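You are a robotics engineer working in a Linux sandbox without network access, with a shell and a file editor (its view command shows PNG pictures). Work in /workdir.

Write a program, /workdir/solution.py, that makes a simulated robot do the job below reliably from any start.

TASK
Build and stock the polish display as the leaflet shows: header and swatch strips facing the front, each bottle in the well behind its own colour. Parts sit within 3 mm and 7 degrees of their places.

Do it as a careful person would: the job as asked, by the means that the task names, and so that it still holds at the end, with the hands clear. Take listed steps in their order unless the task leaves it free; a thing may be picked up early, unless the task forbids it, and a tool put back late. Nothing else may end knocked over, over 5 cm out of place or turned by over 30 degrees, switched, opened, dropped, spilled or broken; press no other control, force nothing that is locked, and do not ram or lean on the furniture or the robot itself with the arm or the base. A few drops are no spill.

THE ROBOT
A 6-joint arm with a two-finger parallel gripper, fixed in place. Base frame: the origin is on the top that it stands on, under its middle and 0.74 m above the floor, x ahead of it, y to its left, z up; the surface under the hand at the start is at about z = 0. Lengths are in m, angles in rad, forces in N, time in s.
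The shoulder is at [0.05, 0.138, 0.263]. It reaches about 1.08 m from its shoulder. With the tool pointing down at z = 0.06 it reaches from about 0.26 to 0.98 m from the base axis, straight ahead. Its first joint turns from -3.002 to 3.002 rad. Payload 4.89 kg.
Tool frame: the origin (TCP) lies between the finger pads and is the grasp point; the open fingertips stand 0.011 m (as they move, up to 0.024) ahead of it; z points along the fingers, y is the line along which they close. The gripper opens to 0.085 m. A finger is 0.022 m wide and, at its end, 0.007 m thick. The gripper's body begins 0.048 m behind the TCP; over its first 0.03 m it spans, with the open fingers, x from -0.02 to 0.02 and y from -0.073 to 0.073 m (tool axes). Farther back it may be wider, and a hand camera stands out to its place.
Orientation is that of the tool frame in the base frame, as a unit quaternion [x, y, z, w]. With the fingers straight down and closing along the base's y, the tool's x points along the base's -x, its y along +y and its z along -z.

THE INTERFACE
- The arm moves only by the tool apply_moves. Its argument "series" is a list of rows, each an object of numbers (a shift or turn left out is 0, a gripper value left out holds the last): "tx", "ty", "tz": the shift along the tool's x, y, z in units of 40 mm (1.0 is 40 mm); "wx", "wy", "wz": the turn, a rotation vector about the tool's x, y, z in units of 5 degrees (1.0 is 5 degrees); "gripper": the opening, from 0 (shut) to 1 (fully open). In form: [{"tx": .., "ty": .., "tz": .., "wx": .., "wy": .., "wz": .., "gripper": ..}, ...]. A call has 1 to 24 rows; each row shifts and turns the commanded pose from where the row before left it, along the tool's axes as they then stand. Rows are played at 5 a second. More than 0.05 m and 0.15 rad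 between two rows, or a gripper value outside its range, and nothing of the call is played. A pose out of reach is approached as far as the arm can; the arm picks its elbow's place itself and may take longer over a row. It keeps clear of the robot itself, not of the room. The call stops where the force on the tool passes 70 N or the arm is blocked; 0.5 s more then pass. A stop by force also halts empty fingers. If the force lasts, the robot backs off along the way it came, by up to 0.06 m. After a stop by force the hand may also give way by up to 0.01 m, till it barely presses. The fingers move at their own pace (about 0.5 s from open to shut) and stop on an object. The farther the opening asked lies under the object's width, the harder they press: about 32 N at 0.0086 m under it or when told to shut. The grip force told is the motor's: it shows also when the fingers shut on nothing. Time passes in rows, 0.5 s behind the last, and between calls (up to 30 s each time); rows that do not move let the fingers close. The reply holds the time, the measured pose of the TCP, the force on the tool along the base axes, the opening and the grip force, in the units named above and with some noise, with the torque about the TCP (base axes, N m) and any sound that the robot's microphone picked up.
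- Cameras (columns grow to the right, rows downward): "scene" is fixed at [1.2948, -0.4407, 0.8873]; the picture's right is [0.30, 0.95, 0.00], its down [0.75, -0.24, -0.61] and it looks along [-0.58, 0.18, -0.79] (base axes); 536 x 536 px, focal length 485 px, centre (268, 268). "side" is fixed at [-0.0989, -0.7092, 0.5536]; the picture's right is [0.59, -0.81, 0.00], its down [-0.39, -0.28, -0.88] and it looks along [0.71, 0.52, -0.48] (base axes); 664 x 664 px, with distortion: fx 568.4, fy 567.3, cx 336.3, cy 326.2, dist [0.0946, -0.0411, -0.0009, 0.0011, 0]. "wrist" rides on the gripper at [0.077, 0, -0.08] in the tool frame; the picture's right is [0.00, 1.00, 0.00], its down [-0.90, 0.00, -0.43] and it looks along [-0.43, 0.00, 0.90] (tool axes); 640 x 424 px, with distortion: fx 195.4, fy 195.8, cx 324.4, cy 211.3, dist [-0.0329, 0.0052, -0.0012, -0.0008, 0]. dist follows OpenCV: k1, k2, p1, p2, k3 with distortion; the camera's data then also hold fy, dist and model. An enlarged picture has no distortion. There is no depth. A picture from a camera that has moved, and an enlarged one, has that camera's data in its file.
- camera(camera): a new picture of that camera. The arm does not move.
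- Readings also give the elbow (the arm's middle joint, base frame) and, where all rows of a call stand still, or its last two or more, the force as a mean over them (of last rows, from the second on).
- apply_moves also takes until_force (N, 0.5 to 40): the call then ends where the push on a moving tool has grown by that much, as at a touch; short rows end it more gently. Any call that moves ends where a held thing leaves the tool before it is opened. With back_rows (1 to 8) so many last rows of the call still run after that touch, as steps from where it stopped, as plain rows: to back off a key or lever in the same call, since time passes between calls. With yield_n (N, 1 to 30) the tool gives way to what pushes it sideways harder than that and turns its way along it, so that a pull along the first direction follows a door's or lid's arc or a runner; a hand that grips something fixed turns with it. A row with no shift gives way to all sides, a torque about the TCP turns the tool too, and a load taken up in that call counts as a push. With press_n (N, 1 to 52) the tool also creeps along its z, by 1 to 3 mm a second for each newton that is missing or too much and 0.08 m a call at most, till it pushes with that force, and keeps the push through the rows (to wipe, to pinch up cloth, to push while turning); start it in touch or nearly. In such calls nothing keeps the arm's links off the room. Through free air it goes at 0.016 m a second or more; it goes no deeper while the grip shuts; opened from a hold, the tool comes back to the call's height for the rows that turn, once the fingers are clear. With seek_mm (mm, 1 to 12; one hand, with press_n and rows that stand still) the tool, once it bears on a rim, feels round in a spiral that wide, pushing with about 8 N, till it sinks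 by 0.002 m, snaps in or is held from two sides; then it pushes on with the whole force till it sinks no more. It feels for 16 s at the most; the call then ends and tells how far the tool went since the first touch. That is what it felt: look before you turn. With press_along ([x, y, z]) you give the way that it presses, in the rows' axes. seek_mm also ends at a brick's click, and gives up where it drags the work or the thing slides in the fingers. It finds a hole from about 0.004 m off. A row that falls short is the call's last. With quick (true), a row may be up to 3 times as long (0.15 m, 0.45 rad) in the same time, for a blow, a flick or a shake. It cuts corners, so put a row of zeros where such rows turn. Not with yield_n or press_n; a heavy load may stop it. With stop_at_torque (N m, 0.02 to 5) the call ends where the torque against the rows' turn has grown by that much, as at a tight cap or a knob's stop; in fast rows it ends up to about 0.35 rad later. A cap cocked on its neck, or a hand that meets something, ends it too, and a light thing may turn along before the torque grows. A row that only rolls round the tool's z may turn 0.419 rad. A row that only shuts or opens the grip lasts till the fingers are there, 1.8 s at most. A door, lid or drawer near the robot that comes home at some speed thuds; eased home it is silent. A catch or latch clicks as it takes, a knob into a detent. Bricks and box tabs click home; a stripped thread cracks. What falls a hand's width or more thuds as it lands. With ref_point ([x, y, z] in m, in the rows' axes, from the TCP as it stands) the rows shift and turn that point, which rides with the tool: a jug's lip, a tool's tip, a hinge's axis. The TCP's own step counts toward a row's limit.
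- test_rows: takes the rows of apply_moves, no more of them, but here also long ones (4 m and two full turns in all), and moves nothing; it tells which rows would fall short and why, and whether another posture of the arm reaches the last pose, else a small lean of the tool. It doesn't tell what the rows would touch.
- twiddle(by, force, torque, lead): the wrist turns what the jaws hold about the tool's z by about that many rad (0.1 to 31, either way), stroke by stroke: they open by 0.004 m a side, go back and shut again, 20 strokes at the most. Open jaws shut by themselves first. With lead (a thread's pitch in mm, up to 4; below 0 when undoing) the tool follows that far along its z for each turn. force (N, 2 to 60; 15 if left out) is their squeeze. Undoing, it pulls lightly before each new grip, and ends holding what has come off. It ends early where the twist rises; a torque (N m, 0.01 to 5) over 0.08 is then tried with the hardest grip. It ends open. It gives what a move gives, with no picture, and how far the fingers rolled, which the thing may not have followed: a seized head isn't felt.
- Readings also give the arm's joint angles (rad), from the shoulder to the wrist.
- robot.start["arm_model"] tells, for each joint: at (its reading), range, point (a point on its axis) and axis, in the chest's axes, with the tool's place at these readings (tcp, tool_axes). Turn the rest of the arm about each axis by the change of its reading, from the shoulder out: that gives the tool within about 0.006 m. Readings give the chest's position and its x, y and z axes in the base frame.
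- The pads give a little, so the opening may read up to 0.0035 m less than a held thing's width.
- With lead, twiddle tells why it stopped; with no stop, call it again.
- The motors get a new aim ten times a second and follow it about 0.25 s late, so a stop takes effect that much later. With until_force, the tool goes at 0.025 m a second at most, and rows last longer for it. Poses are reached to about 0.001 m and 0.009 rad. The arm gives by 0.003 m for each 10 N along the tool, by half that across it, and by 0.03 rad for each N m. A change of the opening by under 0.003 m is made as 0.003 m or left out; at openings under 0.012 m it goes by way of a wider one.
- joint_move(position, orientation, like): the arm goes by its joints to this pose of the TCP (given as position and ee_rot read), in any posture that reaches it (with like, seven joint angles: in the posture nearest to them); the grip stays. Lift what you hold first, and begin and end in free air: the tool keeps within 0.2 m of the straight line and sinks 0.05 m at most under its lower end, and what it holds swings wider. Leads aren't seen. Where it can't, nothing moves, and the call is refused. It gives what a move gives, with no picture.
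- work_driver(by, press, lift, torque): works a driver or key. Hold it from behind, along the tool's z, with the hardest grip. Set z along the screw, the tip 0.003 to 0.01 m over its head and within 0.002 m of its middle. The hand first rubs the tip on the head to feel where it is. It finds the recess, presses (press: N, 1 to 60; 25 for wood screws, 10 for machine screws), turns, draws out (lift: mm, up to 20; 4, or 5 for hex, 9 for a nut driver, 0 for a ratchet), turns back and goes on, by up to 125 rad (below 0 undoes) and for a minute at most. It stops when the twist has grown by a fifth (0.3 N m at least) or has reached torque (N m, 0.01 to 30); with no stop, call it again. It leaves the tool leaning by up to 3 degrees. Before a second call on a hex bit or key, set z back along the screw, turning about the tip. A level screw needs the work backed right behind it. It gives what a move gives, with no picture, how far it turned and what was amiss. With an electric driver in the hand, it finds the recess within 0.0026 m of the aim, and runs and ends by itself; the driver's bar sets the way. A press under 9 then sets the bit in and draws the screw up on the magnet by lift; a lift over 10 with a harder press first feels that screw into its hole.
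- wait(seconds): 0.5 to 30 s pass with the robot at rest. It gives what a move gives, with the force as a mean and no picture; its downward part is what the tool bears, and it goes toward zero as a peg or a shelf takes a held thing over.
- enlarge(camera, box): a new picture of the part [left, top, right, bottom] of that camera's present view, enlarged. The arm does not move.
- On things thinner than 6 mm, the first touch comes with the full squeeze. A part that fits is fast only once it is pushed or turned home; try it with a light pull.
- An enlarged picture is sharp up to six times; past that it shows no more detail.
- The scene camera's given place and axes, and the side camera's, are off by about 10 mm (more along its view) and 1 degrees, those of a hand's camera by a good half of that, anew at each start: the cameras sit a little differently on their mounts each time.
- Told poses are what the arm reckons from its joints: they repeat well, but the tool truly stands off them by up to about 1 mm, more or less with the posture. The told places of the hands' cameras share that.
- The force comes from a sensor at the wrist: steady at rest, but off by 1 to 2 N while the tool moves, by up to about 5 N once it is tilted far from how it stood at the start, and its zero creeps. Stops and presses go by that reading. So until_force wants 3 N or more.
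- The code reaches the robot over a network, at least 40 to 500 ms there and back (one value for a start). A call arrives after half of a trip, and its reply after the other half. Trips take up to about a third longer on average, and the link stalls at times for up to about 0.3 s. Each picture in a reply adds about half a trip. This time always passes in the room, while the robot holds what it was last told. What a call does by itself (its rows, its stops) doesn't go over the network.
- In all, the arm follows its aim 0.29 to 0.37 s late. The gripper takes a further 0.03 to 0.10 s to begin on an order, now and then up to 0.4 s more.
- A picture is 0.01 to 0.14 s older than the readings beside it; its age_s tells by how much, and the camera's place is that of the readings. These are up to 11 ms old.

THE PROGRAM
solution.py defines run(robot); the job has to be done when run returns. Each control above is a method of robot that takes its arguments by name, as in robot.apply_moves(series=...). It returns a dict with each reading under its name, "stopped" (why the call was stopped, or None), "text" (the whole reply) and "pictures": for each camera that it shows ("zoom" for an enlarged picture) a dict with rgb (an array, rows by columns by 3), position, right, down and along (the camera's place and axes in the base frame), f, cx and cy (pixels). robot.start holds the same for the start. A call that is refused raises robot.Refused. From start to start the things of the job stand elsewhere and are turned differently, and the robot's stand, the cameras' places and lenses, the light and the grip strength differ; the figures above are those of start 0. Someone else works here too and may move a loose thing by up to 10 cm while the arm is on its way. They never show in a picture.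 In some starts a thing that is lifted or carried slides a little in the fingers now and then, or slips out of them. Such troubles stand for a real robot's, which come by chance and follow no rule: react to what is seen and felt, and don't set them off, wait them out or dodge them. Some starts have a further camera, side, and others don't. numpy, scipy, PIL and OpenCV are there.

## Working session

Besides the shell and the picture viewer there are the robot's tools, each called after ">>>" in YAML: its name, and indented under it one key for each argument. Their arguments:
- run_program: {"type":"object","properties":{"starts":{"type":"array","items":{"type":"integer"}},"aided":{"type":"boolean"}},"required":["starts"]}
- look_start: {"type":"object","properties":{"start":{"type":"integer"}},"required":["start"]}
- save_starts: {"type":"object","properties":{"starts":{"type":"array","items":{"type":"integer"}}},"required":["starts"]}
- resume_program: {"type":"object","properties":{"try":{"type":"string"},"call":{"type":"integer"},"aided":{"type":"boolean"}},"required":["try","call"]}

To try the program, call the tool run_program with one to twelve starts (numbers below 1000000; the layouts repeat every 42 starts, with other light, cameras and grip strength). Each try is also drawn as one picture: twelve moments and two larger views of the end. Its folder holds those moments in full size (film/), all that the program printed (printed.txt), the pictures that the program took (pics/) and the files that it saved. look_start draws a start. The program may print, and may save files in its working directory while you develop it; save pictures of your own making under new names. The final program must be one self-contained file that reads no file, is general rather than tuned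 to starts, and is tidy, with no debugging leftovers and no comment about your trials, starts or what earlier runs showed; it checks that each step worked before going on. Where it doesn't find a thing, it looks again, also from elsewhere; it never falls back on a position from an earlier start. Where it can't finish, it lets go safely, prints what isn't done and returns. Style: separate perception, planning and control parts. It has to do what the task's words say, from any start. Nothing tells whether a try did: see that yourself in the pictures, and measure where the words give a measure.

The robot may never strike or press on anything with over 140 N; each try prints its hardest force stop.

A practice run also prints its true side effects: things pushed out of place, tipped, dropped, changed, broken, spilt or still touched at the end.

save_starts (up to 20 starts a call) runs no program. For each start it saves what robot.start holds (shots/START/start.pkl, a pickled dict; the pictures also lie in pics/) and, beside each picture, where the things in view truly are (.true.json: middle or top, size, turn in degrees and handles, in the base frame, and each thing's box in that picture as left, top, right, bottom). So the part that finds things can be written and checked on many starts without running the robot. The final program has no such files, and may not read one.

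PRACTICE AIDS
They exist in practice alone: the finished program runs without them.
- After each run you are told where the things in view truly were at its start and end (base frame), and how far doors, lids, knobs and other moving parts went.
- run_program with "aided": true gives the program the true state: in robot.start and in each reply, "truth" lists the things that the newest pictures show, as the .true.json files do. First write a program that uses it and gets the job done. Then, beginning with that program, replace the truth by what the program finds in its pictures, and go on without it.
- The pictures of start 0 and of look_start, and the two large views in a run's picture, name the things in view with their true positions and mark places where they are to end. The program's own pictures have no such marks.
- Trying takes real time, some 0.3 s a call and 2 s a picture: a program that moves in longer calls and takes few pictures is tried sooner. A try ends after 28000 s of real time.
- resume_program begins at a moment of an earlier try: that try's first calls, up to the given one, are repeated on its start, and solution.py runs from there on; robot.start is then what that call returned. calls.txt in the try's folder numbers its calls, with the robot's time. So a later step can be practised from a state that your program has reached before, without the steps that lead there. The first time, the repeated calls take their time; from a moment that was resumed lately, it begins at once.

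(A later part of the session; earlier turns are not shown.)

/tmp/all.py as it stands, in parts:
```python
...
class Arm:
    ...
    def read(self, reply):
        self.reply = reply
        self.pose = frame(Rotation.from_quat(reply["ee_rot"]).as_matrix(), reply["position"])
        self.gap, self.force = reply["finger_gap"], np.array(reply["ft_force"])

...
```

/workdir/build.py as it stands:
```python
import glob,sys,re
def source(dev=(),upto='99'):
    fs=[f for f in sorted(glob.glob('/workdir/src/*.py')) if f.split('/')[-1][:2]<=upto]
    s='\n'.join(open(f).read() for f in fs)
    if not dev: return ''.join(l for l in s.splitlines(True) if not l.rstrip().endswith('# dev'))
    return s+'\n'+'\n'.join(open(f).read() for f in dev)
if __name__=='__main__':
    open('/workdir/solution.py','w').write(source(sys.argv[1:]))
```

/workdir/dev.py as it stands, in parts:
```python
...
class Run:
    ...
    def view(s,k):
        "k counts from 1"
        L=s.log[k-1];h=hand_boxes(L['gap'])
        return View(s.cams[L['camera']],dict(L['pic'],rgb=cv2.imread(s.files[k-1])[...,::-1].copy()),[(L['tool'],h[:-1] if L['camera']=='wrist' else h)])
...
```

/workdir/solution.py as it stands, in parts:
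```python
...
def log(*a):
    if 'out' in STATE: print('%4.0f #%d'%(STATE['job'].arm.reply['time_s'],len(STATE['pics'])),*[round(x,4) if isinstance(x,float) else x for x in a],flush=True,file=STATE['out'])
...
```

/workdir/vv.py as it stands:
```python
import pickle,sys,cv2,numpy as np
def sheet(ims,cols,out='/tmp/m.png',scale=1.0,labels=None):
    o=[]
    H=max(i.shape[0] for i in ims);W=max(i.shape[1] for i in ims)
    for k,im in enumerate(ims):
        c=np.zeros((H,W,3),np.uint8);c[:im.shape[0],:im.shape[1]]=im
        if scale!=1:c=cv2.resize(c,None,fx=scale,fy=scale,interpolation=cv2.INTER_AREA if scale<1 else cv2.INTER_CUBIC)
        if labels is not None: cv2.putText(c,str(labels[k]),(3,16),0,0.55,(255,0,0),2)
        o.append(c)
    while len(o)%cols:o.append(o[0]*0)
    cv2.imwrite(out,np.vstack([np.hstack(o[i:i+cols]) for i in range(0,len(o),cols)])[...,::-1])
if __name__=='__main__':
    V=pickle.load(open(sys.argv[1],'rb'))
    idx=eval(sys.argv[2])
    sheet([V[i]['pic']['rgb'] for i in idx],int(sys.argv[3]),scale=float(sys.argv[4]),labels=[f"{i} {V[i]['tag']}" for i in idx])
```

>>> run_program:
  starts: [0,13,33,21]
  aided: true

```text
start 0: the program ran to its end; ended at 2454 s after 1745 calls; force stops 0; side effects: none; picture: runs/017_start0/film.png
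truly, at the start (base frame, m): display base middle [0.625, -0.099, 0.01], turned 8.0 degrees; stepped side middle [0.914, -0.127, 0.061], turned 4.0 degrees; display tier middle [0.977, -0.327, 0.023], turned 4.0 degrees; stepped side middle [1.017, -0.174, 0.061], turned 4.0 degrees; display tier middle [0.972, -0.244, 0.023], turned 4.0 degrees; header panel middle [0.96, -0.071, 0.065], turned 4.0 degrees; red lacquer bottle middle [0.212, -0.064, 0.042], turned 1.0 degrees; pink lacquer bottle middle [0.362, -0.079, 0.042], turned 131.0 degrees; orange lacquer bottle middle [0.296, -0.278, 0.042], turned 1.0 degrees; yellow lacquer bottle middle [0.216, -0.208, 0.042], turned 1.0 degrees; cream swatch strip middle [0.633, -0.254, 0.017], turned -1.0 degrees; purple lacquer bottle middle [0.374, -0.276, 0.042], turned 1.0 degrees; blue lacquer bottle middle [0.294, -0.206, 0.042], turned 1.0 degrees; teal lacquer bottle middle [0.214, -0.136, 0.042], turned 1.0 degrees; green lacquer bottle middle [0.292, -0.134, 0.042], turned 1.0 degrees; silver swatch strip middle [0.631, -0.322, 0.017], turned -1.0 degrees
truly, at the end (base frame, m): display base middle [0.626, -0.099, 0.01], turned 8.0 degrees; stepped side middle [0.511, -0.087, 0.063], turned 98.0 degrees; display tier middle [0.62, -0.054, 0.097], turned 8.0 degrees; stepped side middle [0.733, -0.057, 0.063], turned 98.0 degrees; display tier middle [0.628, -0.11, 0.062], turned 8.0 degrees; header panel middle [0.96, -0.087, 0.064], turned 4.0 degrees; red lacquer bottle middle [0.562, -0.167, 0.048], turned -66.0 degrees; pink lacquer bottle middle [0.61, -0.161, 0.048], turned 78.0 degrees; orange lacquer bottle middle [0.657, -0.154, 0.048], turned -20.0 degrees; yellow lacquer bottle middle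 [0.705, -0.148, 0.048], turned -10.0 degrees; cream swatch strip middle [0.637, -0.184, 0.025], turned 8.0 degrees; purple lacquer bottle middle [0.556, -0.112, 0.097], turned -20.0 degrees; blue lacquer bottle middle [0.603, -0.107, 0.097], turned -41.0 degrees; teal lacquer bottle middle [0.217, -0.138, 0.042], turned 1.0 degrees; green lacquer bottle middle [0.291, -0.132, 0.042], turned 7.0 degrees; silver swatch strip middle [0.631, -0.129, 0.074], turned 8.0 degrees
bottle 2 of the middle row: it does not sit right
bottle 2 of the middle row: it does not sit right
bottle 2 of the middle row: the display was not found
bottle 2 of the middle row: the display was not found
bottle 3 of the middle row: the display was not found
bottle 3 of the middle row: the display was not found
bottle 3 of the middle row: the display was not found
bottle 3 of the middle row: the display was not found
bottle 4 of the middle row: the display was not found
bottle 4 of the middle row: the display was not found
bottle 4 of the middle row: the display was not found
bottle 4 of the middle row: the display was not found
bottle 1 of the top row: the display was not found
bottle 1 of the top row: the display was not found
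bottle 1 of the top row: it is not in the fingers
bottle 1 of the top row: the display was not found
bottle 2 of the top row: the display was not found
bottle 2 of the top row: the display was not found
bottle 2 of the top row: the display was not found
bottle 2 of the top row: the display was not found
bottle 3 of the top row: the display was not found
bottle 3 of the top row: the display was not found
bottle 3 of the top row: the display was not found
bottle 3 of the top row: the display was not found
bottle 4 of the top row: the display was not found
bottle 4 of the top row: the display was not found
bottle 4 of the top row: the display was not found
bottle 4 of the top row: the display was not found
header: the display was not found
header: it was moved
header: it is not in the fingers
Stopped: the header is not in its place
Not done: bottle 2 of the middle row, bottle 3 of the middle row, bottle 4 of the middle row, bottle 1 of the top row, bottle 2 of the top row, bottle 3 of the top row, bottle 4 of the top row, header

start 13: the program ran to its end; ended at 2488 s after 1874 calls; force stops 0; side effects: none; picture: runs/017_start13/film.png
truly, at the start (base frame, m): display base middle [0.639, -0.217, 0.01], turned 6.0 degrees; stepped side middle [0.9, -0.209, 0.061], turned 2.0 degrees; display tier middle [0.956, -0.41, 0.023], turned 2.0 degrees; stepped side middle [1.002, -0.259, 0.061], turned 2.0 degrees; display tier middle [0.923, -0.343, 0.023], turned 2.0 degrees; header panel middle [0.949, -0.155, 0.065], turned 2.0 degrees; red lacquer bottle middle [0.254, -0.163, 0.042], turned 0.0 degrees; pink lacquer bottle middle [0.41, -0.162, 0.042], turned 0.0 degrees; orange lacquer bottle middle [0.334, -0.378, 0.042], turned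 0.0 degrees; yellow lacquer bottle middle [0.255, -0.307, 0.042], turned 0.0 degrees; cream swatch strip middle [0.64, -0.359, 0.017], turned 0.0 degrees; purple lacquer bottle middle [0.412, -0.378, 0.042], turned 0.0 degrees; blue lacquer bottle middle [0.333, -0.306, 0.042], turned 0.0 degrees; teal lacquer bottle middle [0.255, -0.235, 0.042], turned 0.0 degrees; green lacquer bottle middle [0.333, -0.234, 0.042], turned 0.0 degrees; silver swatch strip middle [0.64, -0.427, 0.017], turned 0.0 degrees
truly, at the end (base frame, m): display base middle [0.639, -0.217, 0.01], turned 6.0 degrees; stepped side middle [0.524, -0.202, 0.063], turned 96.0 degrees; display tier middle [0.634, -0.171, 0.097], turned 6.0 degrees; stepped side middle [0.747, -0.176, 0.063], turned 96.0 degrees; display tier middle [0.641, -0.227, 0.062], turned 6.0 degrees; header panel middle [0.949, -0.141, 0.064], turned 2.0 degrees; red lacquer bottle middle [0.574, -0.284, 0.048], turned -24.0 degrees; pink lacquer bottle middle [0.621, -0.278, 0.048], turned -38.0 degrees; orange lacquer bottle middle [0.669, -0.273, 0.048], turned -10.0 degrees; yellow lacquer bottle middle [0.716, -0.268, 0.048], turned -9.0 degrees; cream swatch strip middle [0.648, -0.301, 0.025], turned 6.0 degrees; purple lacquer bottle middle [0.568, -0.228, 0.097], turned -24.0 degrees; blue lacquer bottle middle [0.334, -0.306, 0.042], turned 2.0 degrees; teal lacquer bottle middle [0.256, -0.234, 0.042], turned -1.0 degrees; green lacquer bottle middle [0.331, -0.236, 0.042], turned 3.0 degrees; silver swatch strip middle [0.643, -0.246, 0.074], turned 6.0 degrees
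middle tier: the fingers met something beside it
bottle 2 of the middle row: the display was not found
bottle 2 of the middle row: the display was not found
bottle 2 of the middle row: the display was not found
bottle 2 of the middle row: the display was not found
bottle 3 of the middle row: the display was not found
bottle 3 of the middle row: the display was not found
bottle 3 of the middle row: the display was not found
bottle 3 of the middle row: the display was not found
bottle 4 of the middle row: the display was not found
bottle 4 of the middle row: the display was not found
bottle 4 of the middle row: the display was not found
bottle 4 of the middle row: the display was not found
bottle 1 of the top row: the display was not found
bottle 1 of the top row: the display was not found
bottle 1 of the top row: the display was not found
bottle 1 of the top row: the display was not found
bottle 2 of the top row: the display was not found
bottle 2 of the top row: the display was not found
bottle 2 of the top row: the display was not found
bottle 2 of the top row: the display was not found
bottle 3 of the top row: the display was not found
bottle 3 of the top row: the display was not found
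bottle 3 of the top row: the display was not found
bottle 3 of the top row: the display was not found
bottle 4 of the top row: the display was not found
bottle 4 of the top row: the display was not found
bottle 4 of the top row: the display was not found
bottle 4 of the top row: the display was not found
header: the display was not found
header: it was moved
header: it is not in the fingers
Stopped: the header is not in its place
Not done: bottle 2 of the middle row, bottle 3 of the middle row, bottle 4 of the middle row, bottle 1 of the top row, bottle 2 of the top row, bottle 3 of the top row, bottle 4 of the top row, header

start 33: the program ran to its end; ended at 311 s after 225 calls; force stops 0; side effects: none; picture: runs/017_start33/film.png
truly, at the start (base frame, m): display base middle [0.691, -0.271, 0.01], turned -180.0 degrees; stepped side middle [0.929, -0.268, 0.061], turned -2.0 degrees; display tier middle [0.97, -0.473, 0.023], turned -2.0 degrees; stepped side middle [1.026, -0.325, 0.061], turned -2.0 degrees; display tier middle [0.974, -0.39, 0.023], turned -2.0 degrees; header panel middle [0.981, -0.217, 0.065], turned -2.0 degrees; red lacquer bottle middle [0.224, -0.225, 0.042], turned 2.0 degrees; pink lacquer bottle middle [0.391, -0.228, 0.042], turned 162.0 degrees; orange lacquer bottle middle [0.308, -0.439, 0.042], turned 2.0 degrees; yellow lacquer bottle middle [0.228, -0.369, 0.042], turned 2.0 degrees; cream swatch strip middle [0.64, -0.408, 0.017], turned 1.0 degrees; purple lacquer bottle middle [0.386, -0.437, 0.042], turned 2.0 degrees; blue lacquer bottle middle [0.306, -0.367, 0.042], turned 2.0 degrees; teal lacquer bottle middle [0.226, -0.297, 0.042], turned 2.0 degrees; green lacquer bottle middle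 [0.304, -0.295, 0.042], turned 2.0 degrees; silver swatch strip middle [0.642, -0.476, 0.017], turned 1.0 degrees
truly, at the end (base frame, m): display base middle [0.691, -0.271, 0.01], turned -180.0 degrees; stepped side middle [0.803, -0.298, 0.063], turned -90.0 degrees; display tier middle [0.691, -0.316, 0.097], turned -180.0 degrees; stepped side middle [0.579, -0.298, 0.063], turned -90.0 degrees; display tier middle [0.691, -0.26, 0.062], turned 180.0 degrees; header panel middle [0.981, -0.217, 0.065], turned -2.0 degrees; red lacquer bottle middle [0.224, -0.225, 0.042], turned 2.0 degrees; pink lacquer bottle middle [0.391, -0.228, 0.042], turned 162.0 degrees; orange lacquer bottle middle [0.308, -0.439, 0.042], turned 2.0 degrees; yellow lacquer bottle middle [0.228, -0.369, 0.042], turned 2.0 degrees; cream swatch strip middle [0.64, -0.408, 0.017], turned 1.0 degrees; purple lacquer bottle middle [0.386, -0.437, 0.042], turned 2.0 degrees; blue lacquer bottle middle [0.306, -0.367, 0.042], turned 2.0 degrees; teal lacquer bottle middle [0.226, -0.297, 0.042], turned 2.0 degrees; green lacquer bottle middle [0.304, -0.295, 0.042], turned 2.0 degrees; silver swatch strip middle [0.642, -0.476, 0.017], turned 1.0 degrees
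right side: it is not in the fingers
bottom strip: there is no way to take it
bottom strip: there is no way to take it
bottom strip: there is no way to take it
bottom strip: there is no way to take it
Stopped: the bottom strip is not in its place
Not done: bottom strip, middle strip, top strip, bottle 1 of the bottom row, bottle 2 of the bottom row, bottle 3 of the bottom row, bottle 4 of the bottom row, bottle 1 of the middle row, bottle 2 of the middle row, bottle 3 of the middle row, bottle 4 of the middle row, bottle 1 of the top row, bottle 2 of the top row, bottle 3 of the top row, bottle 4 of the top row, header

start 21: the program ran to its end; ended at 2510 s after 1524 calls; force stops 0; side effects: none; picture: runs/017_start21/film.png
truly, at the start (base frame, m): display base middle [0.616, -0.195, 0.01], turned 5.0 degrees; stepped side middle [0.908, -0.2, 0.061], turned 0.0 degrees; display tier middle [0.914, -0.428, 0.023], turned -175.0 degrees; stepped side middle [1.008, -0.253, 0.061], turned 0.0 degrees; display tier middle [0.958, -0.32, 0.023], turned 0.0 degrees; header panel middle [0.958, -0.147, 0.065], turned 0.0 degrees; red lacquer bottle middle [0.219, -0.169, 0.042], turned 1.0 degrees; pink lacquer bottle middle [0.36, -0.164, 0.042], turned 91.0 degrees; orange lacquer bottle middle [0.302, -0.383, 0.042], turned 1.0 degrees; yellow lacquer bottle middle [0.222, -0.313, 0.042], turned 1.0 degrees; cream swatch strip middle [0.653, -0.356, 0.017], turned -1.0 degrees; purple lacquer bottle middle [0.38, -0.381, 0.042], turned 1.0 degrees; blue lacquer bottle middle [0.3, -0.311, 0.042], turned 1.0 degrees; teal lacquer bottle middle [0.221, -0.241, 0.042], turned 1.0 degrees; green lacquer bottle middle [0.299, -0.239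, 0.042], turned 1.0 degrees; silver swatch strip middle [0.652, -0.424, 0.017], turned -1.0 degrees
truly, at the end (base frame, m): display base middle [0.617, -0.195, 0.01], turned 5.0 degrees; stepped side middle [0.503, -0.176, 0.063], turned 95.0 degrees; display tier middle [0.619, -0.205, 0.062], turned 5.0 degrees; stepped side middle [0.726, -0.158, 0.063], turned 95.0 degrees; display tier middle [0.613, -0.149, 0.097], turned 5.0 degrees; header panel middle [0.958, -0.134, 0.064], turned 0.0 degrees; red lacquer bottle middle [0.55, -0.259, 0.048], turned -25.0 degrees; pink lacquer bottle middle [0.597, -0.255, 0.048], turned 51.0 degrees; orange lacquer bottle middle [0.645, -0.251, 0.048], turned -9.0 degrees; yellow lacquer bottle middle [0.693, -0.248, 0.048], turned -10.0 degrees; cream swatch strip middle [0.623, -0.279, 0.025], turned 5.0 degrees; purple lacquer bottle middle [0.547, -0.205, 0.097], turned -54.0 degrees; blue lacquer bottle middle [0.594, -0.201, 0.097], turned 171.0 degrees; teal lacquer bottle middle [0.642, -0.197, 0.097], turned -9.0 degrees; green lacquer bottle middle [0.299, -0.238, 0.042], turned 5.0 degrees; silver swatch strip middle [0.62, -0.225, 0.074], turned 5.0 degrees
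bottle 1 of the middle row: it does not sit right
bottle 4 of the middle row: the display was not found
bottle 4 of the middle row: the display was not found
bottle 4 of the middle row: the display was not found
bottle 4 of the middle row: the display was not found
bottle 1 of the top row: the display was not found
bottle 1 of the top row: the display was not found
bottle 1 of the top row: the display was not found
bottle 1 of the top row: the display was not found
bottle 2 of the top row: the display was not found
bottle 2 of the top row: the display was not found
bottle 2 of the top row: the display was not found
bottle 2 of the top row: the display was not found
bottle 3 of the top row: the display was not found
bottle 3 of the top row: the display was not found
bottle 3 of the top row: the display was not found
bottle 3 of the top row: the display was not found
bottle 4 of the top row: the display was not found
bottle 4 of the top row: the display was not found
bottle 4 of the top row: the display was not found
bottle 4 of the top row: the display was not found
header: the display was not found
header: it was moved
header: it is not in the fingers
Stopped: the header is not in its place
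Not done: bottle 4 of the middle row, bottle 1 of the top row, bottle 2 of the top row, bottle 3 of the top row, bottle 4 of the top row, header
```

```bash
cd /workdir; grep -n "study" runs/017_start0/log.txt | cut -c1-150 | head -30; awk '/pick bottom strip/{f=1} f' runs/017_start0/log.txt | cut -c1-140 | head -120
```

```text
1:  97 #28   study header (960.0 -71.1 4.0 | 3.7 0.1 0.2) [0.25 0.4 ] 0.666 None
2:  97 #28   study strip (631.8 -253.6 3.5 | -1.4 0.0 -0.1) [0.77 0.12] 0.7207 [-0.72 -0.75 -0.85]
3:  97 #28   study strip (631.3 -287.9 3.7 | -1.5 0.1 -0.4) [0.25 0.07] 0.0 [nan nan nan]
4:  97 #28   study strip (630.3 -321.7 3.8 | -1.5 0.1 -0.2) [0.25 0.06] 0.0 [nan nan nan]
5:  97 #28   study strip (632.1 -253.7 4.0 | -1.4 -0.0 -0.2) [1.01 0.13] 0.6455 [-0.74 -0.79 -0.91]
6:  97 #28   study strip (631.3 -288.0 3.9 | -1.5 0.0 -0.8) [0.92 0.08] 0.6555 [-0.93 -1.09 -1.65]
7:  97 #28   study strip (630.4 -321.9 4.0 | -1.4 -0.0 -0.4) [1.14 0.06] 0.6322 [-0.65 -0.62 -0.58]
8:  97 #28   study strip (636.0 -183.3 -5.4 | -172.5 -0.0 -0.0) [0.25 0.25] 0.0 [nan nan nan]
9:  97 #28   study header (960.0 -71.1 4.2 | 3.7 0.1 0.1) [0.65 0.25] 0.5413 None
10:  97 #28   study strip (951.5 -269.4 4.3 | -176.2 -0.0 -0.1) [0.03 0.25] 0.0 [nan nan nan]
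11:  97 #28   study strip (944.9 -304.4 -0.5 | 3.7 0.0 -0.5) [0.05 0.25] 0.0 [nan nan nan]
12:  97 #28   study strip (1175.3 -107.7 6.3 | 92.7 0.1 -0.1) [0.25 0.1 ] 0.0 [nan nan nan]
326:2347 #365   study header (960.0 -95.7 2.2 | -176.0 -0.0 -0.0) [0.25 0.19] 0.3907 None
327:2354 #366   study header (960.0 -95.5 1.9 | -176.0 -0.0 -0.1) [0.25 0.2 ] 0.4081 None
 252 #64 pick bottom strip (632.1 -253.7 4.0 | -1.4 -0.0 -0.2) grasp (-4.3 0.0 39.3 | 0.0 -10.0 180.0) 0.0
 258 #65   confirm (0.1 0.3 0.1 | 0.0 0.0 -0.0) 0.89
 269 #67   display (0.8 -0.4 -0.0 | -0.0 0.0 -0.0) 0.59
 269 #69   in hand (0.2 0.0 0.6 | -0.0 -0.2 -0.0) 0.76
 269 #69     truth cream [ 0.25  0.29 -0.24] yaw -0.1 tilt 0
 277 #69   down (0.1 0.1 -0.1 | 0.2 -0.1 0.1) [-3.5  1.5  7.1] [0.03, -0.1, -0.01] 
 282 #71   display (-0.4 0.2 0.1 | 0.0 0.0 -0.0) 0.6
 282 #73   seated (0.1 -0.2 -0.3 | 0.0 -0.1 -0.0) 0.8 [-0.06  0.32  0.13]
 282 #73     truth cream [0.36 0.43 0.02] yaw 0.4 tilt 0
 282 #73 pick middle strip (630.4 -321.9 4.0 | -1.4 -0.0 -0.4) grasp (-4.3 0.0 39.3 | 0.0 -10.0 180.0) 0.0
 287 #74   confirm (0.4 0.5 0.1 | 0.0 0.0 -0.0) 0.87
 301 #76   display (-0.1 0.0 0.0 | 0.0 0.0 -0.0) 0.62
 301 #78   in hand (-0.1 -0.1 0.7 | -0.2 0.0 -0.0) 0.69
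 301 #78     truth silver [ 0.75 -0.07 -0.9 ] yaw 0.4 tilt 0
 301 #78   play tier (0.5 -0.5 -0.5 | 0.3 -0.1 0.0) 0.62
 309 #78   down (0.9 -0.2 -0.2 | -0.2 -0.1 -0.1) [-1.5  0.4  9.4] [0.1, 0.19, 0.0] 
 313 #80   display (0.0 -0.1 -0.0 | -0.0 0.0 -0.0) 0.63
 313 #82   seated (1.0 -0.5 -0.4 | 0.2 -0.1 0.2) 0.72 [-0.18  1.2   0.28]
 313 #82     truth silver [ 0.71  0.21 -0.04] yaw 0.3 tilt 0
 313 #82 pick top strip (631.3 -288.0 3.9 | -1.5 0.0 -0.8) grasp (-4.3 0.0 39.3 | 0.0 -10.0 180.0) 0.0
 319 #83   confirm (0.3 0.4 0.1 | 0.1 0.0 -0.0) 0.86
 332 #85   display (0.1 -0.2 -0.0 | 0.0 0.0 0.0) 0.63
 332 #87   in hand (-0.2 0.1 0.7 | -0.2 0.0 -0.0) 0.73
 332 #87   play tier (-0.3 -0.2 -0.2 | 0.1 -0.1 -0.0) 0.66
 340 #87   down (-0.0 0.2 0.1 | 0.0 -0.1 0.1) [-0.6  1.3  9.9] [0.02, 0.17, -0.02] 
 345 #89   display (-0.1 0.4 -0.1 | 0.0 0.0 0.0) 0.64
 345 #91   seated (0.0 -0.6 -0.2 | 0.3 -0.1 0.1) 0.76 [0.03 0.59 0.3 ]
 350 #92 pick bottle 1 of the bottom row (211.3 -63.4 4.4 | 165.1 -0.1 -0.1) grasp (-12.3 0.0 74.9 | 0.0 -30.0 180.0) 90.0
 360 #93   confirm (-0.5 0.5 0.0 | -0.1 -0.0 0.0) 0.6
 374 #95   display (0.0 -0.2 -0.0 | -0.1 0.0 -0.0) 0.59
 374 #97   in hand (-0.1 0.1 -0.2 | 0.0 -0.1 -0.0) 0.67
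 374 #97     truth red [ 0.12 -0.4   0.62] yaw -163.7 tilt 1
 383 #97   down (0.1 -0.2 6.8 | -0.1 -0.2 -0.2) [-0.6 -0.3  0.8] [-0.08, 0.05, -0.01] stopped in row 7: 
 390 #99   display (-0.1 -0.3 0.1 | -0.0 0.0 -0.0) 0.59
 390 #101   in hand (0.2 0.0 -0.3 | -0.0 -0.2 -0.0) 0.66
 390 #101     truth red [-0.39 -0.47 -0.02] yaw -163.4 tilt 1
 399 #101   down (0.3 0.2 -1.3 | -0.1 -0.2 0.1) [-0.5  0.6  9.8] [0.09, 0.16, -0.01] 
 403 #103   display (0.0 0.3 0.1 | 0.0 0.0 -0.0) 0.61
 403 #105   seated (-0.7 -0.3 -1.0 | 90.0 0.1 0.5) 0.63 [-0.84  1.08  0.53]
 403 #105     truth red [ 0.16 -0.63  0.09] yaw -163.6 tilt 0
 403 #105 pick bottle 2 of the bottom row (361.0 -78.8 4.3 | 150.4 -0.0 -0.2) grasp (-4.3 0.0 74.2 | 0.0 -10.0 180.0) 90.0
 410 #106   confirm (0.3 -0.0 0.0 | -0.0 -0.0 -0.0) 0.61
 425 #108   display (-0.3 0.2 -0.0 | 0.0 0.0 -0.0) 0.61
 425 #110   in hand (-0.6 0.2 -0.7 | -0.0 -0.4 -0.1) 0.65
 425 #110     truth pink [-0.76 -0.24  0.84] yaw -19.7 tilt 0
 434 #110   down (-0.7 -0.2 -1.0 | 0.1 -0.1 -0.0) [-1.   0.4  5.2] [0.0, 0.11, 0.01] 
 439 #112   display (0.1 -0.1 -0.1 | -0.0 0.0 0.0) 0.6
 439 #114   seated (0.5 0.3 -0.9 | 90.0 -0.9 -0.2) 0.62 [-0.58  0.98  0.97]
 439 #114     truth pink [-0.24 -0.4   0.12] yaw -19.6 tilt 0
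 439 #114 pick bottle 3 of the bottom row (294.8 -277.7 4.1 | 119.6 -0.1 0.1) grasp (-4.3 0.0 74.2 | 0.0 -10.0 180.0) 90.0
 445 #115   confirm (0.0 -0.7 0.0 | 0.1 -0.0 -0.0) 0.55
 460 #117   display (0.1 0.1 -0.0 | -0.0 0.0 -0.0) 0.61
 460 #119   in hand (0.1 0.1 -0.2 | -0.0 -0.4 -0.0) 0.67
 460 #119     truth orange [-0.11 -0.72  0.02] yaw -117.7 tilt 1
 469 #119   down (0.0 0.2 -1.0 | 0.1 -0.3 -0.3) [-1.3  1.   5.1] [-0.05, 0.09, 0.02] 
 474 #121   display (-0.1 -0.4 0.1 | -0.0 0.0 -0.0) 0.58
 474 #123   seated (-0.1 1.1 -0.7 | 90.0 -0.9 -0.3) 0.64 [-0.38  0.87  0.96]
 474 #123     truth orange [ 0.01 -0.53 -0.05] yaw -117.6 tilt 0
 474 #123 pick bottle 4 of the bottom row (215.1 -207.6 4.2 | 105.6 -0.1 -0.0) grasp (-4.3 0.0 74.2 | 0.0 -10.0 180.0) 90.0
 480 #124   confirm (0.4 -0.7 0.0 | -0.0 -0.0 -0.0) 0.59
 496 #126   display (-0.1 0.2 0.0 | -0.0 0.0 -0.0) 0.62
 496 #128   in hand (-0.3 -0.0 -0.3 | -0.0 -0.4 -0.1) 0.67
 496 #128     truth yellow [-0.01 -0.01  0.14] yaw -106.9 tilt 0
 506 #128   down (-0.1 -0.5 -0.9 | 0.1 0.0 -0.4) [-2.1  0.2  7.4] [0.05, 0.01, 0.01] 
 510 #130   display (0.3 0.0 -0.0 | -0.0 0.0 0.0) 0.61
 510 #132   seated (0.4 0.3 -0.7 | 90.0 -0.2 -0.5) 0.62 [-0.53  0.71  0.94]
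 510 #132     truth yellow [-0.23 -0.33  0.06] yaw -107.6 tilt 0
 510 #132 pick bottle 1 of the middle row (373.0 -275.7 4.1 | 119.6 0.0 -0.1) grasp (-4.3 0.0 74.2 | 0.0 -10.0 180.0) 90.0
 516 #133   confirm (0.2 -0.6 0.0 | 0.1 -0.0 0.0) 0.58
 529 #135   display (-0.4 0.0 -0.1 | 0.1 0.0 0.0) 0.59
 529 #137   in hand (-0.2 0.1 0.2 | -0.0 -0.1 -0.1) 0.65
 529 #137     truth purple [-0.16 -0.52  0.62] yaw -118.1 tilt 0
 529 #137   play tier (0.6 -0.3 -0.5 | 0.2 -0.1 0.0) 0.5
 538 #137   down (0.1 -0.4 -0.5 | 0.3 -0.4 -0.0) [-1.   1.2  7.1] [-0.01, 0.09, 0.0] 
 543 #139   display (0.4 -0.0 0.0 | 0.0 -0.0 0.0) 0.61
 543 #141   seated (0.8 1.0 -1.0 | 90.2 -1.6 -0.1) 0.66 [-0.58  1.23  2.86]
 543 #141     truth purple [-0.73 -0.7  -0.05] yaw -117.9 tilt 0
 543 #141 pick bottle 2 of the middle row (293.1 -205.5 4.2 | 120.1 -0.1 -0.0) grasp (-4.3 0.0 74.2 | 0.0 -10.0 180.0) -90.0
 549 #142   confirm (0.1 -0.4 0.0 | 0.1 -0.0 -0.0) 0.56
 568 #144   display (-0.4 -0.3 0.1 | -0.1 0.0 -0.0) 0.6
 568 #146   in hand (-0.2 -0.1 -0.1 | -0.0 -0.2 0.1) 0.65
 568 #146     truth blue [ 0.23  0.47 -0.09] yaw -118.5 tilt 1
 568 #146   play tier (0.5 -0.3 -0.5 | 0.2 -0.1 -0.0) 0.64
 577 #146   down (0.4 -0.4 -0.4 | 0.3 -0.1 -0.4) [1.2 0.3 8.1] [-0.01, 0.14, -0.01] 
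 582 #148   display (0.2 0.1 0.1 | -0.0 0.0 -0.0) 0.59
 582 #150   seated (0.8 -0.8 -0.8 | -89.8 -0.6 0.2) 0.61 [-0.6   1.23  5.1 ]
 582 #150     truth blue [-0.62  0.35 -0.17] yaw -117.8 tilt 0
 582 #150 SETBACK bottle 2 of the middle row it does not sit right time_s: 582.2 | position: [0.6019, -0.1016, 0.1838] | ee_rot: [0.753, -0.
 582 #150 pick bottle 2 of the middle row (602.8 -106.0 59.2 | 112.8 0.6 0.1) grasp (-4.3 0.0 74.2 | 0.0 -10.0 180.0) -90.0
 591 #151   confirm (0.5 0.3 0.2 | 0.0 -0.0 0.1) 0.58
 610 #153   display (-0.2 -0.2 0.2 | 0.0 0.0 -0.0) 0.57
 610 #155   in hand (0.4 0.2 -0.1 | 0.0 -0.5 0.0) 0.64
 610 #155     truth blue [-0.15  0.36  0.05] yaw 46.7 tilt 1
 610 #155   play tier (0.6 -0.3 -0.5 | 0.2 -0.1 -0.0) 0.64
 619 #155   down (0.9 0.5 -0.2 | 0.1 -0.2 -0.0) [-0.7  0.1  7.7] [0.08, 0.12, 0.0] 
 624 #157   display (0.1 -0.4 0.3 | 0.0 -0.0 -0.0) 0.42
 624 #159   seated (0.6 -1.3 0.0 | -89.8 -0.6 0.6) 0.58 [ 0.3   1.54 15.15]
 624 #159     truth blue [-0.57  0.67  0.03] yaw 47.2 tilt 0
 624 #159 SETBACK bottle 2 of the middle row it does not sit right time_s: 624.2 | position: [0.6022, -0.1021, 0.1857] | ee_rot: [0.751, -0.
 624 #159 pick bottle 2 of the middle row (602.8 -107.1 59.6 | 112.8 0.8 -0.3) grasp (-4.3 0.0 74.2 | 0.0 -10.0 180.0) 90.0
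 634 #160   confirm (0.3 0.3 0.3 | 0.0 -0.2 0.3) 0.47
 647 #162   display (-2.2 0.5 0.1 | 0.1 0.0 -0.0) 0.28
 665 #166   display (-1.1 1.6 -0.0 | 0.0 -0.0 -0.0) 0.24
 687 #170 SETBACK bottle 2 of the middle row the display was not found time_s: 686.9 | position: [0.5239, 0.0158, 0.3259] | ee_rot: [-0.498,
 702 #170   down (-0.1 -0.3 -1.4 | -0.2 -0.2 -0.0) [-1.4  0.8 10.7] [0.02, -0.06, 0.01] 
 707 #170 pick bottle 2 of the middle row (603.2 -107.3 58.5 | 112.6 0.5 -0.2) grasp (-4.3 0.0 74.2 | 0.0 -10.0 180.0) 90.0
 710 #171   confirm (0.5 0.4 0.0 | -0.2 -0.0 -0.0) 0.52
 724 #173   display (-1.5 1.8 -0.0 | 0.1 0.0 -0.0) 0.24
 745 #177 SETBACK bottle 2 of the middle row the display was not found time_s: 745.3 | position: [0.5231, 0.0158, 0.3258] | ee_rot: [-0.502,
 760 #177   down (-1.2 0.2 -0.2 | -0.4 0.2 -0.1) [-0.9  1.6  8.6] [-0.02, 0.17, -0.01] 
 766 #177 pick bottle 3 of the middle row (213.3 -135.7 4.4 | 119.8 -0.0 0.0) grasp (-8.4 0.0 74.9 | 0.0 -20.0 180.0) -90.0
 772 #178   confirm (0.2 -0.5 0.0 | 0.3 -0.0 0.0) 0.58
 790 #180   display (0.7 -1.9 0.0 | 0.0 0.0 -0.0) 0.47
 790 #182   in hand (-0.1 -0.2 -0.2 | 0.0 -0.2 -0.1) 0.66
 790 #182     truth teal [ 0.29 -0.06 -0.01] yaw -118.8 tilt 0
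 790 #182   play tier (0.4 -0.3 -0.4 | 0.2 -0.1 -0.0) 0.36
 799 #182   down (0.3 1.6 12.3 | 0.0 -0.1 0.1) [1.5 1.8 1.8] [0.16, 0.11, -0.05] stopped in row 5: 
 805 #184   display (0.0 -2.4 0.0 | 0.5 0.0 -0.0) 0.31
 805 #186   in hand (-0.3 -0.0 0.2 | -0.0 0.1 -0.2) 0.63
 805 #186     truth teal [ 0.25 -0.13 -0.23] yaw -118.7 tilt 1
```

```bash
cd /workdir && tail -n 16 runs/017_start0/log.txt | cut -c1-170; echo; tail -n 14 runs/017_start13/log.txt | cut -c1-170; echo; grep -A8 "pick middle tier" runs/017_start13/log.txt | cut -c1-330|head -24; echo; grep -E "SURVEY|part strip" runs/017_start33/log.txt | cut -c1-170; python - <<'E'
import pickle,numpy as np
a=pickle.load(open('/workdir/runs/017_start0/log.pkl','rb'))
for k in (30,70,100,120,140,150,160): 
    B=a['pics'][k]['parts'][0][1][:3,:3];print(k,np.abs(B@B.T-np.eye(3)).max())
E
ls -la --time-style=full-iso runs/017*/log.pkl runs/017_start0/solution.py | cut -c30-
```

```text
2347 #363 zone [ 0.95 -0.07  0.  ] [('header', 0.45)]
2347 #365   study header (960.0 -95.7 2.2 | -176.0 -0.0 -0.0) [0.25 0.19] 0.3907 None
2354 #366   study header (960.0 -95.5 1.9 | -176.0 -0.0 -0.1) [0.25 0.2 ] 0.4081 None
2354 #366 pick header (960.0 -95.5 1.9 | -176.0 -0.0 -0.1) grasp (10.5 -0.0 125.1 | 180.0 -25.0 180.0) 0.0
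2359 #367   confirm (0.4 -0.1 -0.0 | -0.0 -0.0 -0.0) 0.61
2368 #367 SETBACK header it is not in the fingers time_s: 2367.9 | position: [0.9489, -0.0967, 0.1758] | ee_rot: [0.976, 0.033, 0.214, -0.007] | ft_force: [-0.1, 0.1, -1.
2375 #369 zone [ 0.96 -0.09  0.  ] []
2385 #371 zone [ 0.96 -0.09  0.  ] []
2397 #373 zone [ 0.64 -0.2   0.  ] []
2406 #375 zone [ 0.33 -0.22  0.  ] []
2416 #377 zone [ 0.94 -0.14  0.  ] []
2426 #379 zone [0.61 0.01 0.  ] []
2437 #381 zone [0.3 0.  0. ] []
2450 #383 zone [0.91 0.09 0.  ] []
2450 #383 STOPPED the header is not in its place
2454 #383 END ['bottle 2 of the middle row', 'bottle 3 of the middle row', 'bottle 4 of the middle row', 'bottle 1 of the top row', 'bottle 2 of the top row', 'bottle 3 o

2388 #383   study header (941.8 -127.3 1.8 | 1.8 -0.2 1.6) [0.25 0.25] 0.4414 None
2388 #383 pick header (941.8 -127.3 1.8 | 1.8 -0.2 1.6) grasp (-10.5 0.0 125.1 | 0.0 -25.0 180.0) 0.0
2395 #384   confirm (-0.0 0.1 -0.1 | 0.0 0.0 -0.2) 0.48
2404 #384 SETBACK header it is not in the fingers time_s: 2404.0 | position: [0.9316, -0.1303, 0.176] | ee_rot: [0.976, 0.013, 0.217, -0.016] | ft_force: [-0.6, 1.4, 0.0]
2411 #386 zone [ 0.94 -0.13  0.  ] []
2421 #388 zone [ 0.94 -0.13  0.  ] []
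2430 #390 zone [ 0.62 -0.09 -0.  ] []
2444 #392 zone [ 0.29 -0.15 -0.  ] []
2455 #394 zone [ 0.97 -0.08 -0.  ] []
2465 #396 zone [ 0.65 -0.37 -0.  ] []
2474 #398 zone [ 0.32 -0.45 -0.  ] []
2484 #400 zone [ 1.   -0.38 -0.  ] []
2484 #400 STOPPED the header is not in its place
2488 #400 END ['bottle 2 of the middle row', 'bottle 3 of the middle row', 'bottle 4 of the middle row', 'bottle 1 of the top row', 'bottle 2 of the top row', 'bottle 3 o

 178 #46 pick middle tier (923.6 -343.7 15.9 | 2.2 -0.1 0.1) grasp (14.6 0.0 24.4 | 0.0 -15.0 180.0) 0.0
 184 #47   confirm (0.0 0.4 -0.3 | -0.1 0.0 -0.0) 0.56
 190 #47 SETBACK middle tier the fingers met something beside it time_s: 190.1 | position: [0.9387, -0.3427, 0.0778] | ee_rot: [0.991, 0.018, 0.134, -0.005] | ft_force: [0.3, 0.7, -0.5] | mean force: [-0.02, 0.33, -0.37] | ft_torque: [-0.12, 0.03, -0.02] | finger_gap: 0.0616 | grasp_force: 0.1 | joint angles: [-0.553, 1.239, 0.0
 198 #49 zone [ 0.92 -0.34  0.02] [('tier', 0.49), ('tier', 0.49)]
 198 #51 pick middle tier (923.6 -343.8 15.8 | 2.2 -0.0 -0.1) grasp (14.6 0.0 24.4 | 0.0 -15.0 180.0) 0.0
 204 #52   confirm (-0.0 0.5 -0.2 | -0.0 0.0 -0.0) 0.57
 217 #54   display (0.4 -0.7 -0.0 | 0.1 -0.0 -0.0) 0.51
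 217 #56   in hand (-0.1 0.1 -1.4 | -0.2 -0.1 0.4) 0.6
 217 #56     truth display [-0.64  0.33  0.15] yaw -0.0 tilt 1
 217 #56   play side (-0.3 -0.4 -0.4 | -0.0 -0.0 -0.1) 0.0
 217 #56   play side (-0.1 -0.2 -0.1 | 0.1 -0.2 -0.2) 0.58
 226 #56   down (1.2 -0.4 -0.0 | -0.1 -0.1 -0.1) [-2.7  2.6  9. ] [-0.13, 0.12, -0.02] 
 231 #58   display (-0.1 -0.2 0.0 | -0.1 -0.0 -0.0) 0.48

  96 #28 SURVEY base (691.0 -270.6 0.1 | -179.9 0.0 0.1) 0.5 leaflet ('(97.0 -140.6 2.5 | 175.0 -0.5 -29.6)', 0.44) ['scene', 'side']
  96 #28   part strip (640.3 -408.6 4.0 | 1.5 -0.1 0.4) 0.64 [-0.71 -0.76 -0.9 ] cream [-0.28  0.65  0.54] yaw -0.5 tilt 0
  96 #28   part strip (642.0 -476.7 3.8 | 1.4 -0.1 0.0) 0.63 [-0.59 -0.56 -0.52] silver [0.   0.69 0.75] yaw -0.4 tilt 0
  96 #28   part strip (641.1 -442.7 3.9 | 1.4 -0.1 -0.0) 0.63 [-0.9  -1.05 -1.63]
30 6.661338147750939e-16
70 1.010680428237265e-11
100 2.210340854791326e-08
120 1.790394267731088e-06
140 0.00043497109044354776
150 0.003907955462378876
160 0.03462691571588017
535 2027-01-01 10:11:18.206181678 +0000 runs/017_start0/log.pkl
326 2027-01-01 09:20:32.479980684 +0000 runs/017_start0/solution.py
160 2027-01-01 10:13:29.978187236 +0000 runs/017_start13/log.pkl
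074 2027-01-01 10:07:53.838173058 +0000 runs/017_start21/log.pkl
857 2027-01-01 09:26:55.833691599 +0000 runs/017_start33/log.pkl
```

```bash
cd /workdir && grep -B1 -A9 "pick header" runs/017_start0/log.txt | cut -c1-150 | head -16; cat > /tmp/a3.py <<'E'
exec(open('/workdir/dev.py').read())
R=Run('017_start0')
ks=[k+1 for k,L in enumerate(R.log) if k>350][:18]
print([(k,R.log[k-1]['tag'],R.log[k-1]['camera']) for k in ks])
sheet([R.view(k).rgb for k in (362,363,364,365,366,367)],3,scale=0.75,labels=(362,363,364,365,366,367))
print([t for t in R.log[362]['truth'] if 'header' in t['name']])
E
python /tmp/a3.py
```

```text
2241 #351   down (0.6 0.0 0.0 | 0.1 -0.1 0.2) [-1.7  2.3 11.1] [-0.02, 0.1, -0.02] 
2246 #351 pick header (960.0 -71.1 4.2 | 3.7 0.1 0.1) grasp (-10.5 0.0 125.1 | 0.0 -25.0 180.0) 0.0
2255 #352   confirm (-0.1 0.1 -0.0 | -0.0 0.0 -0.0) 0.71
2270 #354   display (0.0 0.0 0.0 | 0.0 0.0 0.0) 0.0
2290 #358 SETBACK header the display was not found time_s: 2289.7 | position: [0.5105, -0.1433, 0.3332] | ee_rot: [0.644, 0.765, -0.011, 0.015] | ft_f
2307 #358   down (2.5 0.5 6.5 | 0.0 -0.7 0.3) [-0.2 -0.6  0.6] [0.0, -0.2, 0.01] stopped in row 17:
2321 #358   seek (-7.4 0.7 -0.9 | 0.3 1.9 -0.0) [-1.7 -0.6  1.6] [0.08, -0.09, 0.08]
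2326 #358 pick header (952.5 -70.8 3.3 | 4.0 1.8 0.1) grasp (-10.5 0.0 125.1 | 0.0 -25.0 180.0) 0.0
2330 #359   confirm (-0.0 0.1 -0.0 | -0.1 0.0 -0.2) 0.33
2330 #359 SETBACK header it was moved time_s: 2329.5 | position: [0.9462, -0.0715, 0.173] | ee_rot: [0.979, 0.034, 0.201, -0.008] | ft_force: [0.1, 0.
2337 #361 zone [ 0.95 -0.07  0.  ] []
2347 #363 zone [ 0.95 -0.07  0.  ] [('header', 0.45)]
2347 #365   study header (960.0 -95.7 2.2 | -176.0 -0.0 -0.0) [0.25 0.19] 0.3907 None
2354 #366   study header (960.0 -95.5 1.9 | -176.0 -0.0 -0.1) [0.25 0.2 ] 0.4081 None
2354 #366 pick header (960.0 -95.5 1.9 | -176.0 -0.0 -0.1) grasp (10.5 -0.0 125.1 | 180.0 -25.0 180.0) 0.0
2359 #367   confirm (0.4 -0.1 -0.0 | -0.0 -0.0 -0.0) 0.61
[(352, 'pick', 'wrist'), (353, 'line_up', 'wrist'), (354, 'line_up', 'wrist'), (355, 'scan', 'wrist'), (356, 'scan', 'wrist'), (357, 'scan', 'wrist'), (358, 'scan', 'wrist'), (359, 'pick', 'wrist'), (360, 'scan', 'wrist'), (361, 'scan', 'wrist'), (362, 'scan', 'wrist'), (363, 'scan', 'wrist'), (364, 'examine', 'scene'), (365, 'examine', 'side'), (366, 'examine', 'wrist'), (367, 'pick', 'wrist'), (368, 'scan', 'wrist'), (369, 'scan', 'wrist')]
[{'name': 'header panel', 'centre': [0.959, -0.083, 0.064], 'size': [0.25, 0.004, 0.122], 'yaw': 4.0, 'tilt': 12, 'foot_top_z': [0.004, 0.124]}]
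```

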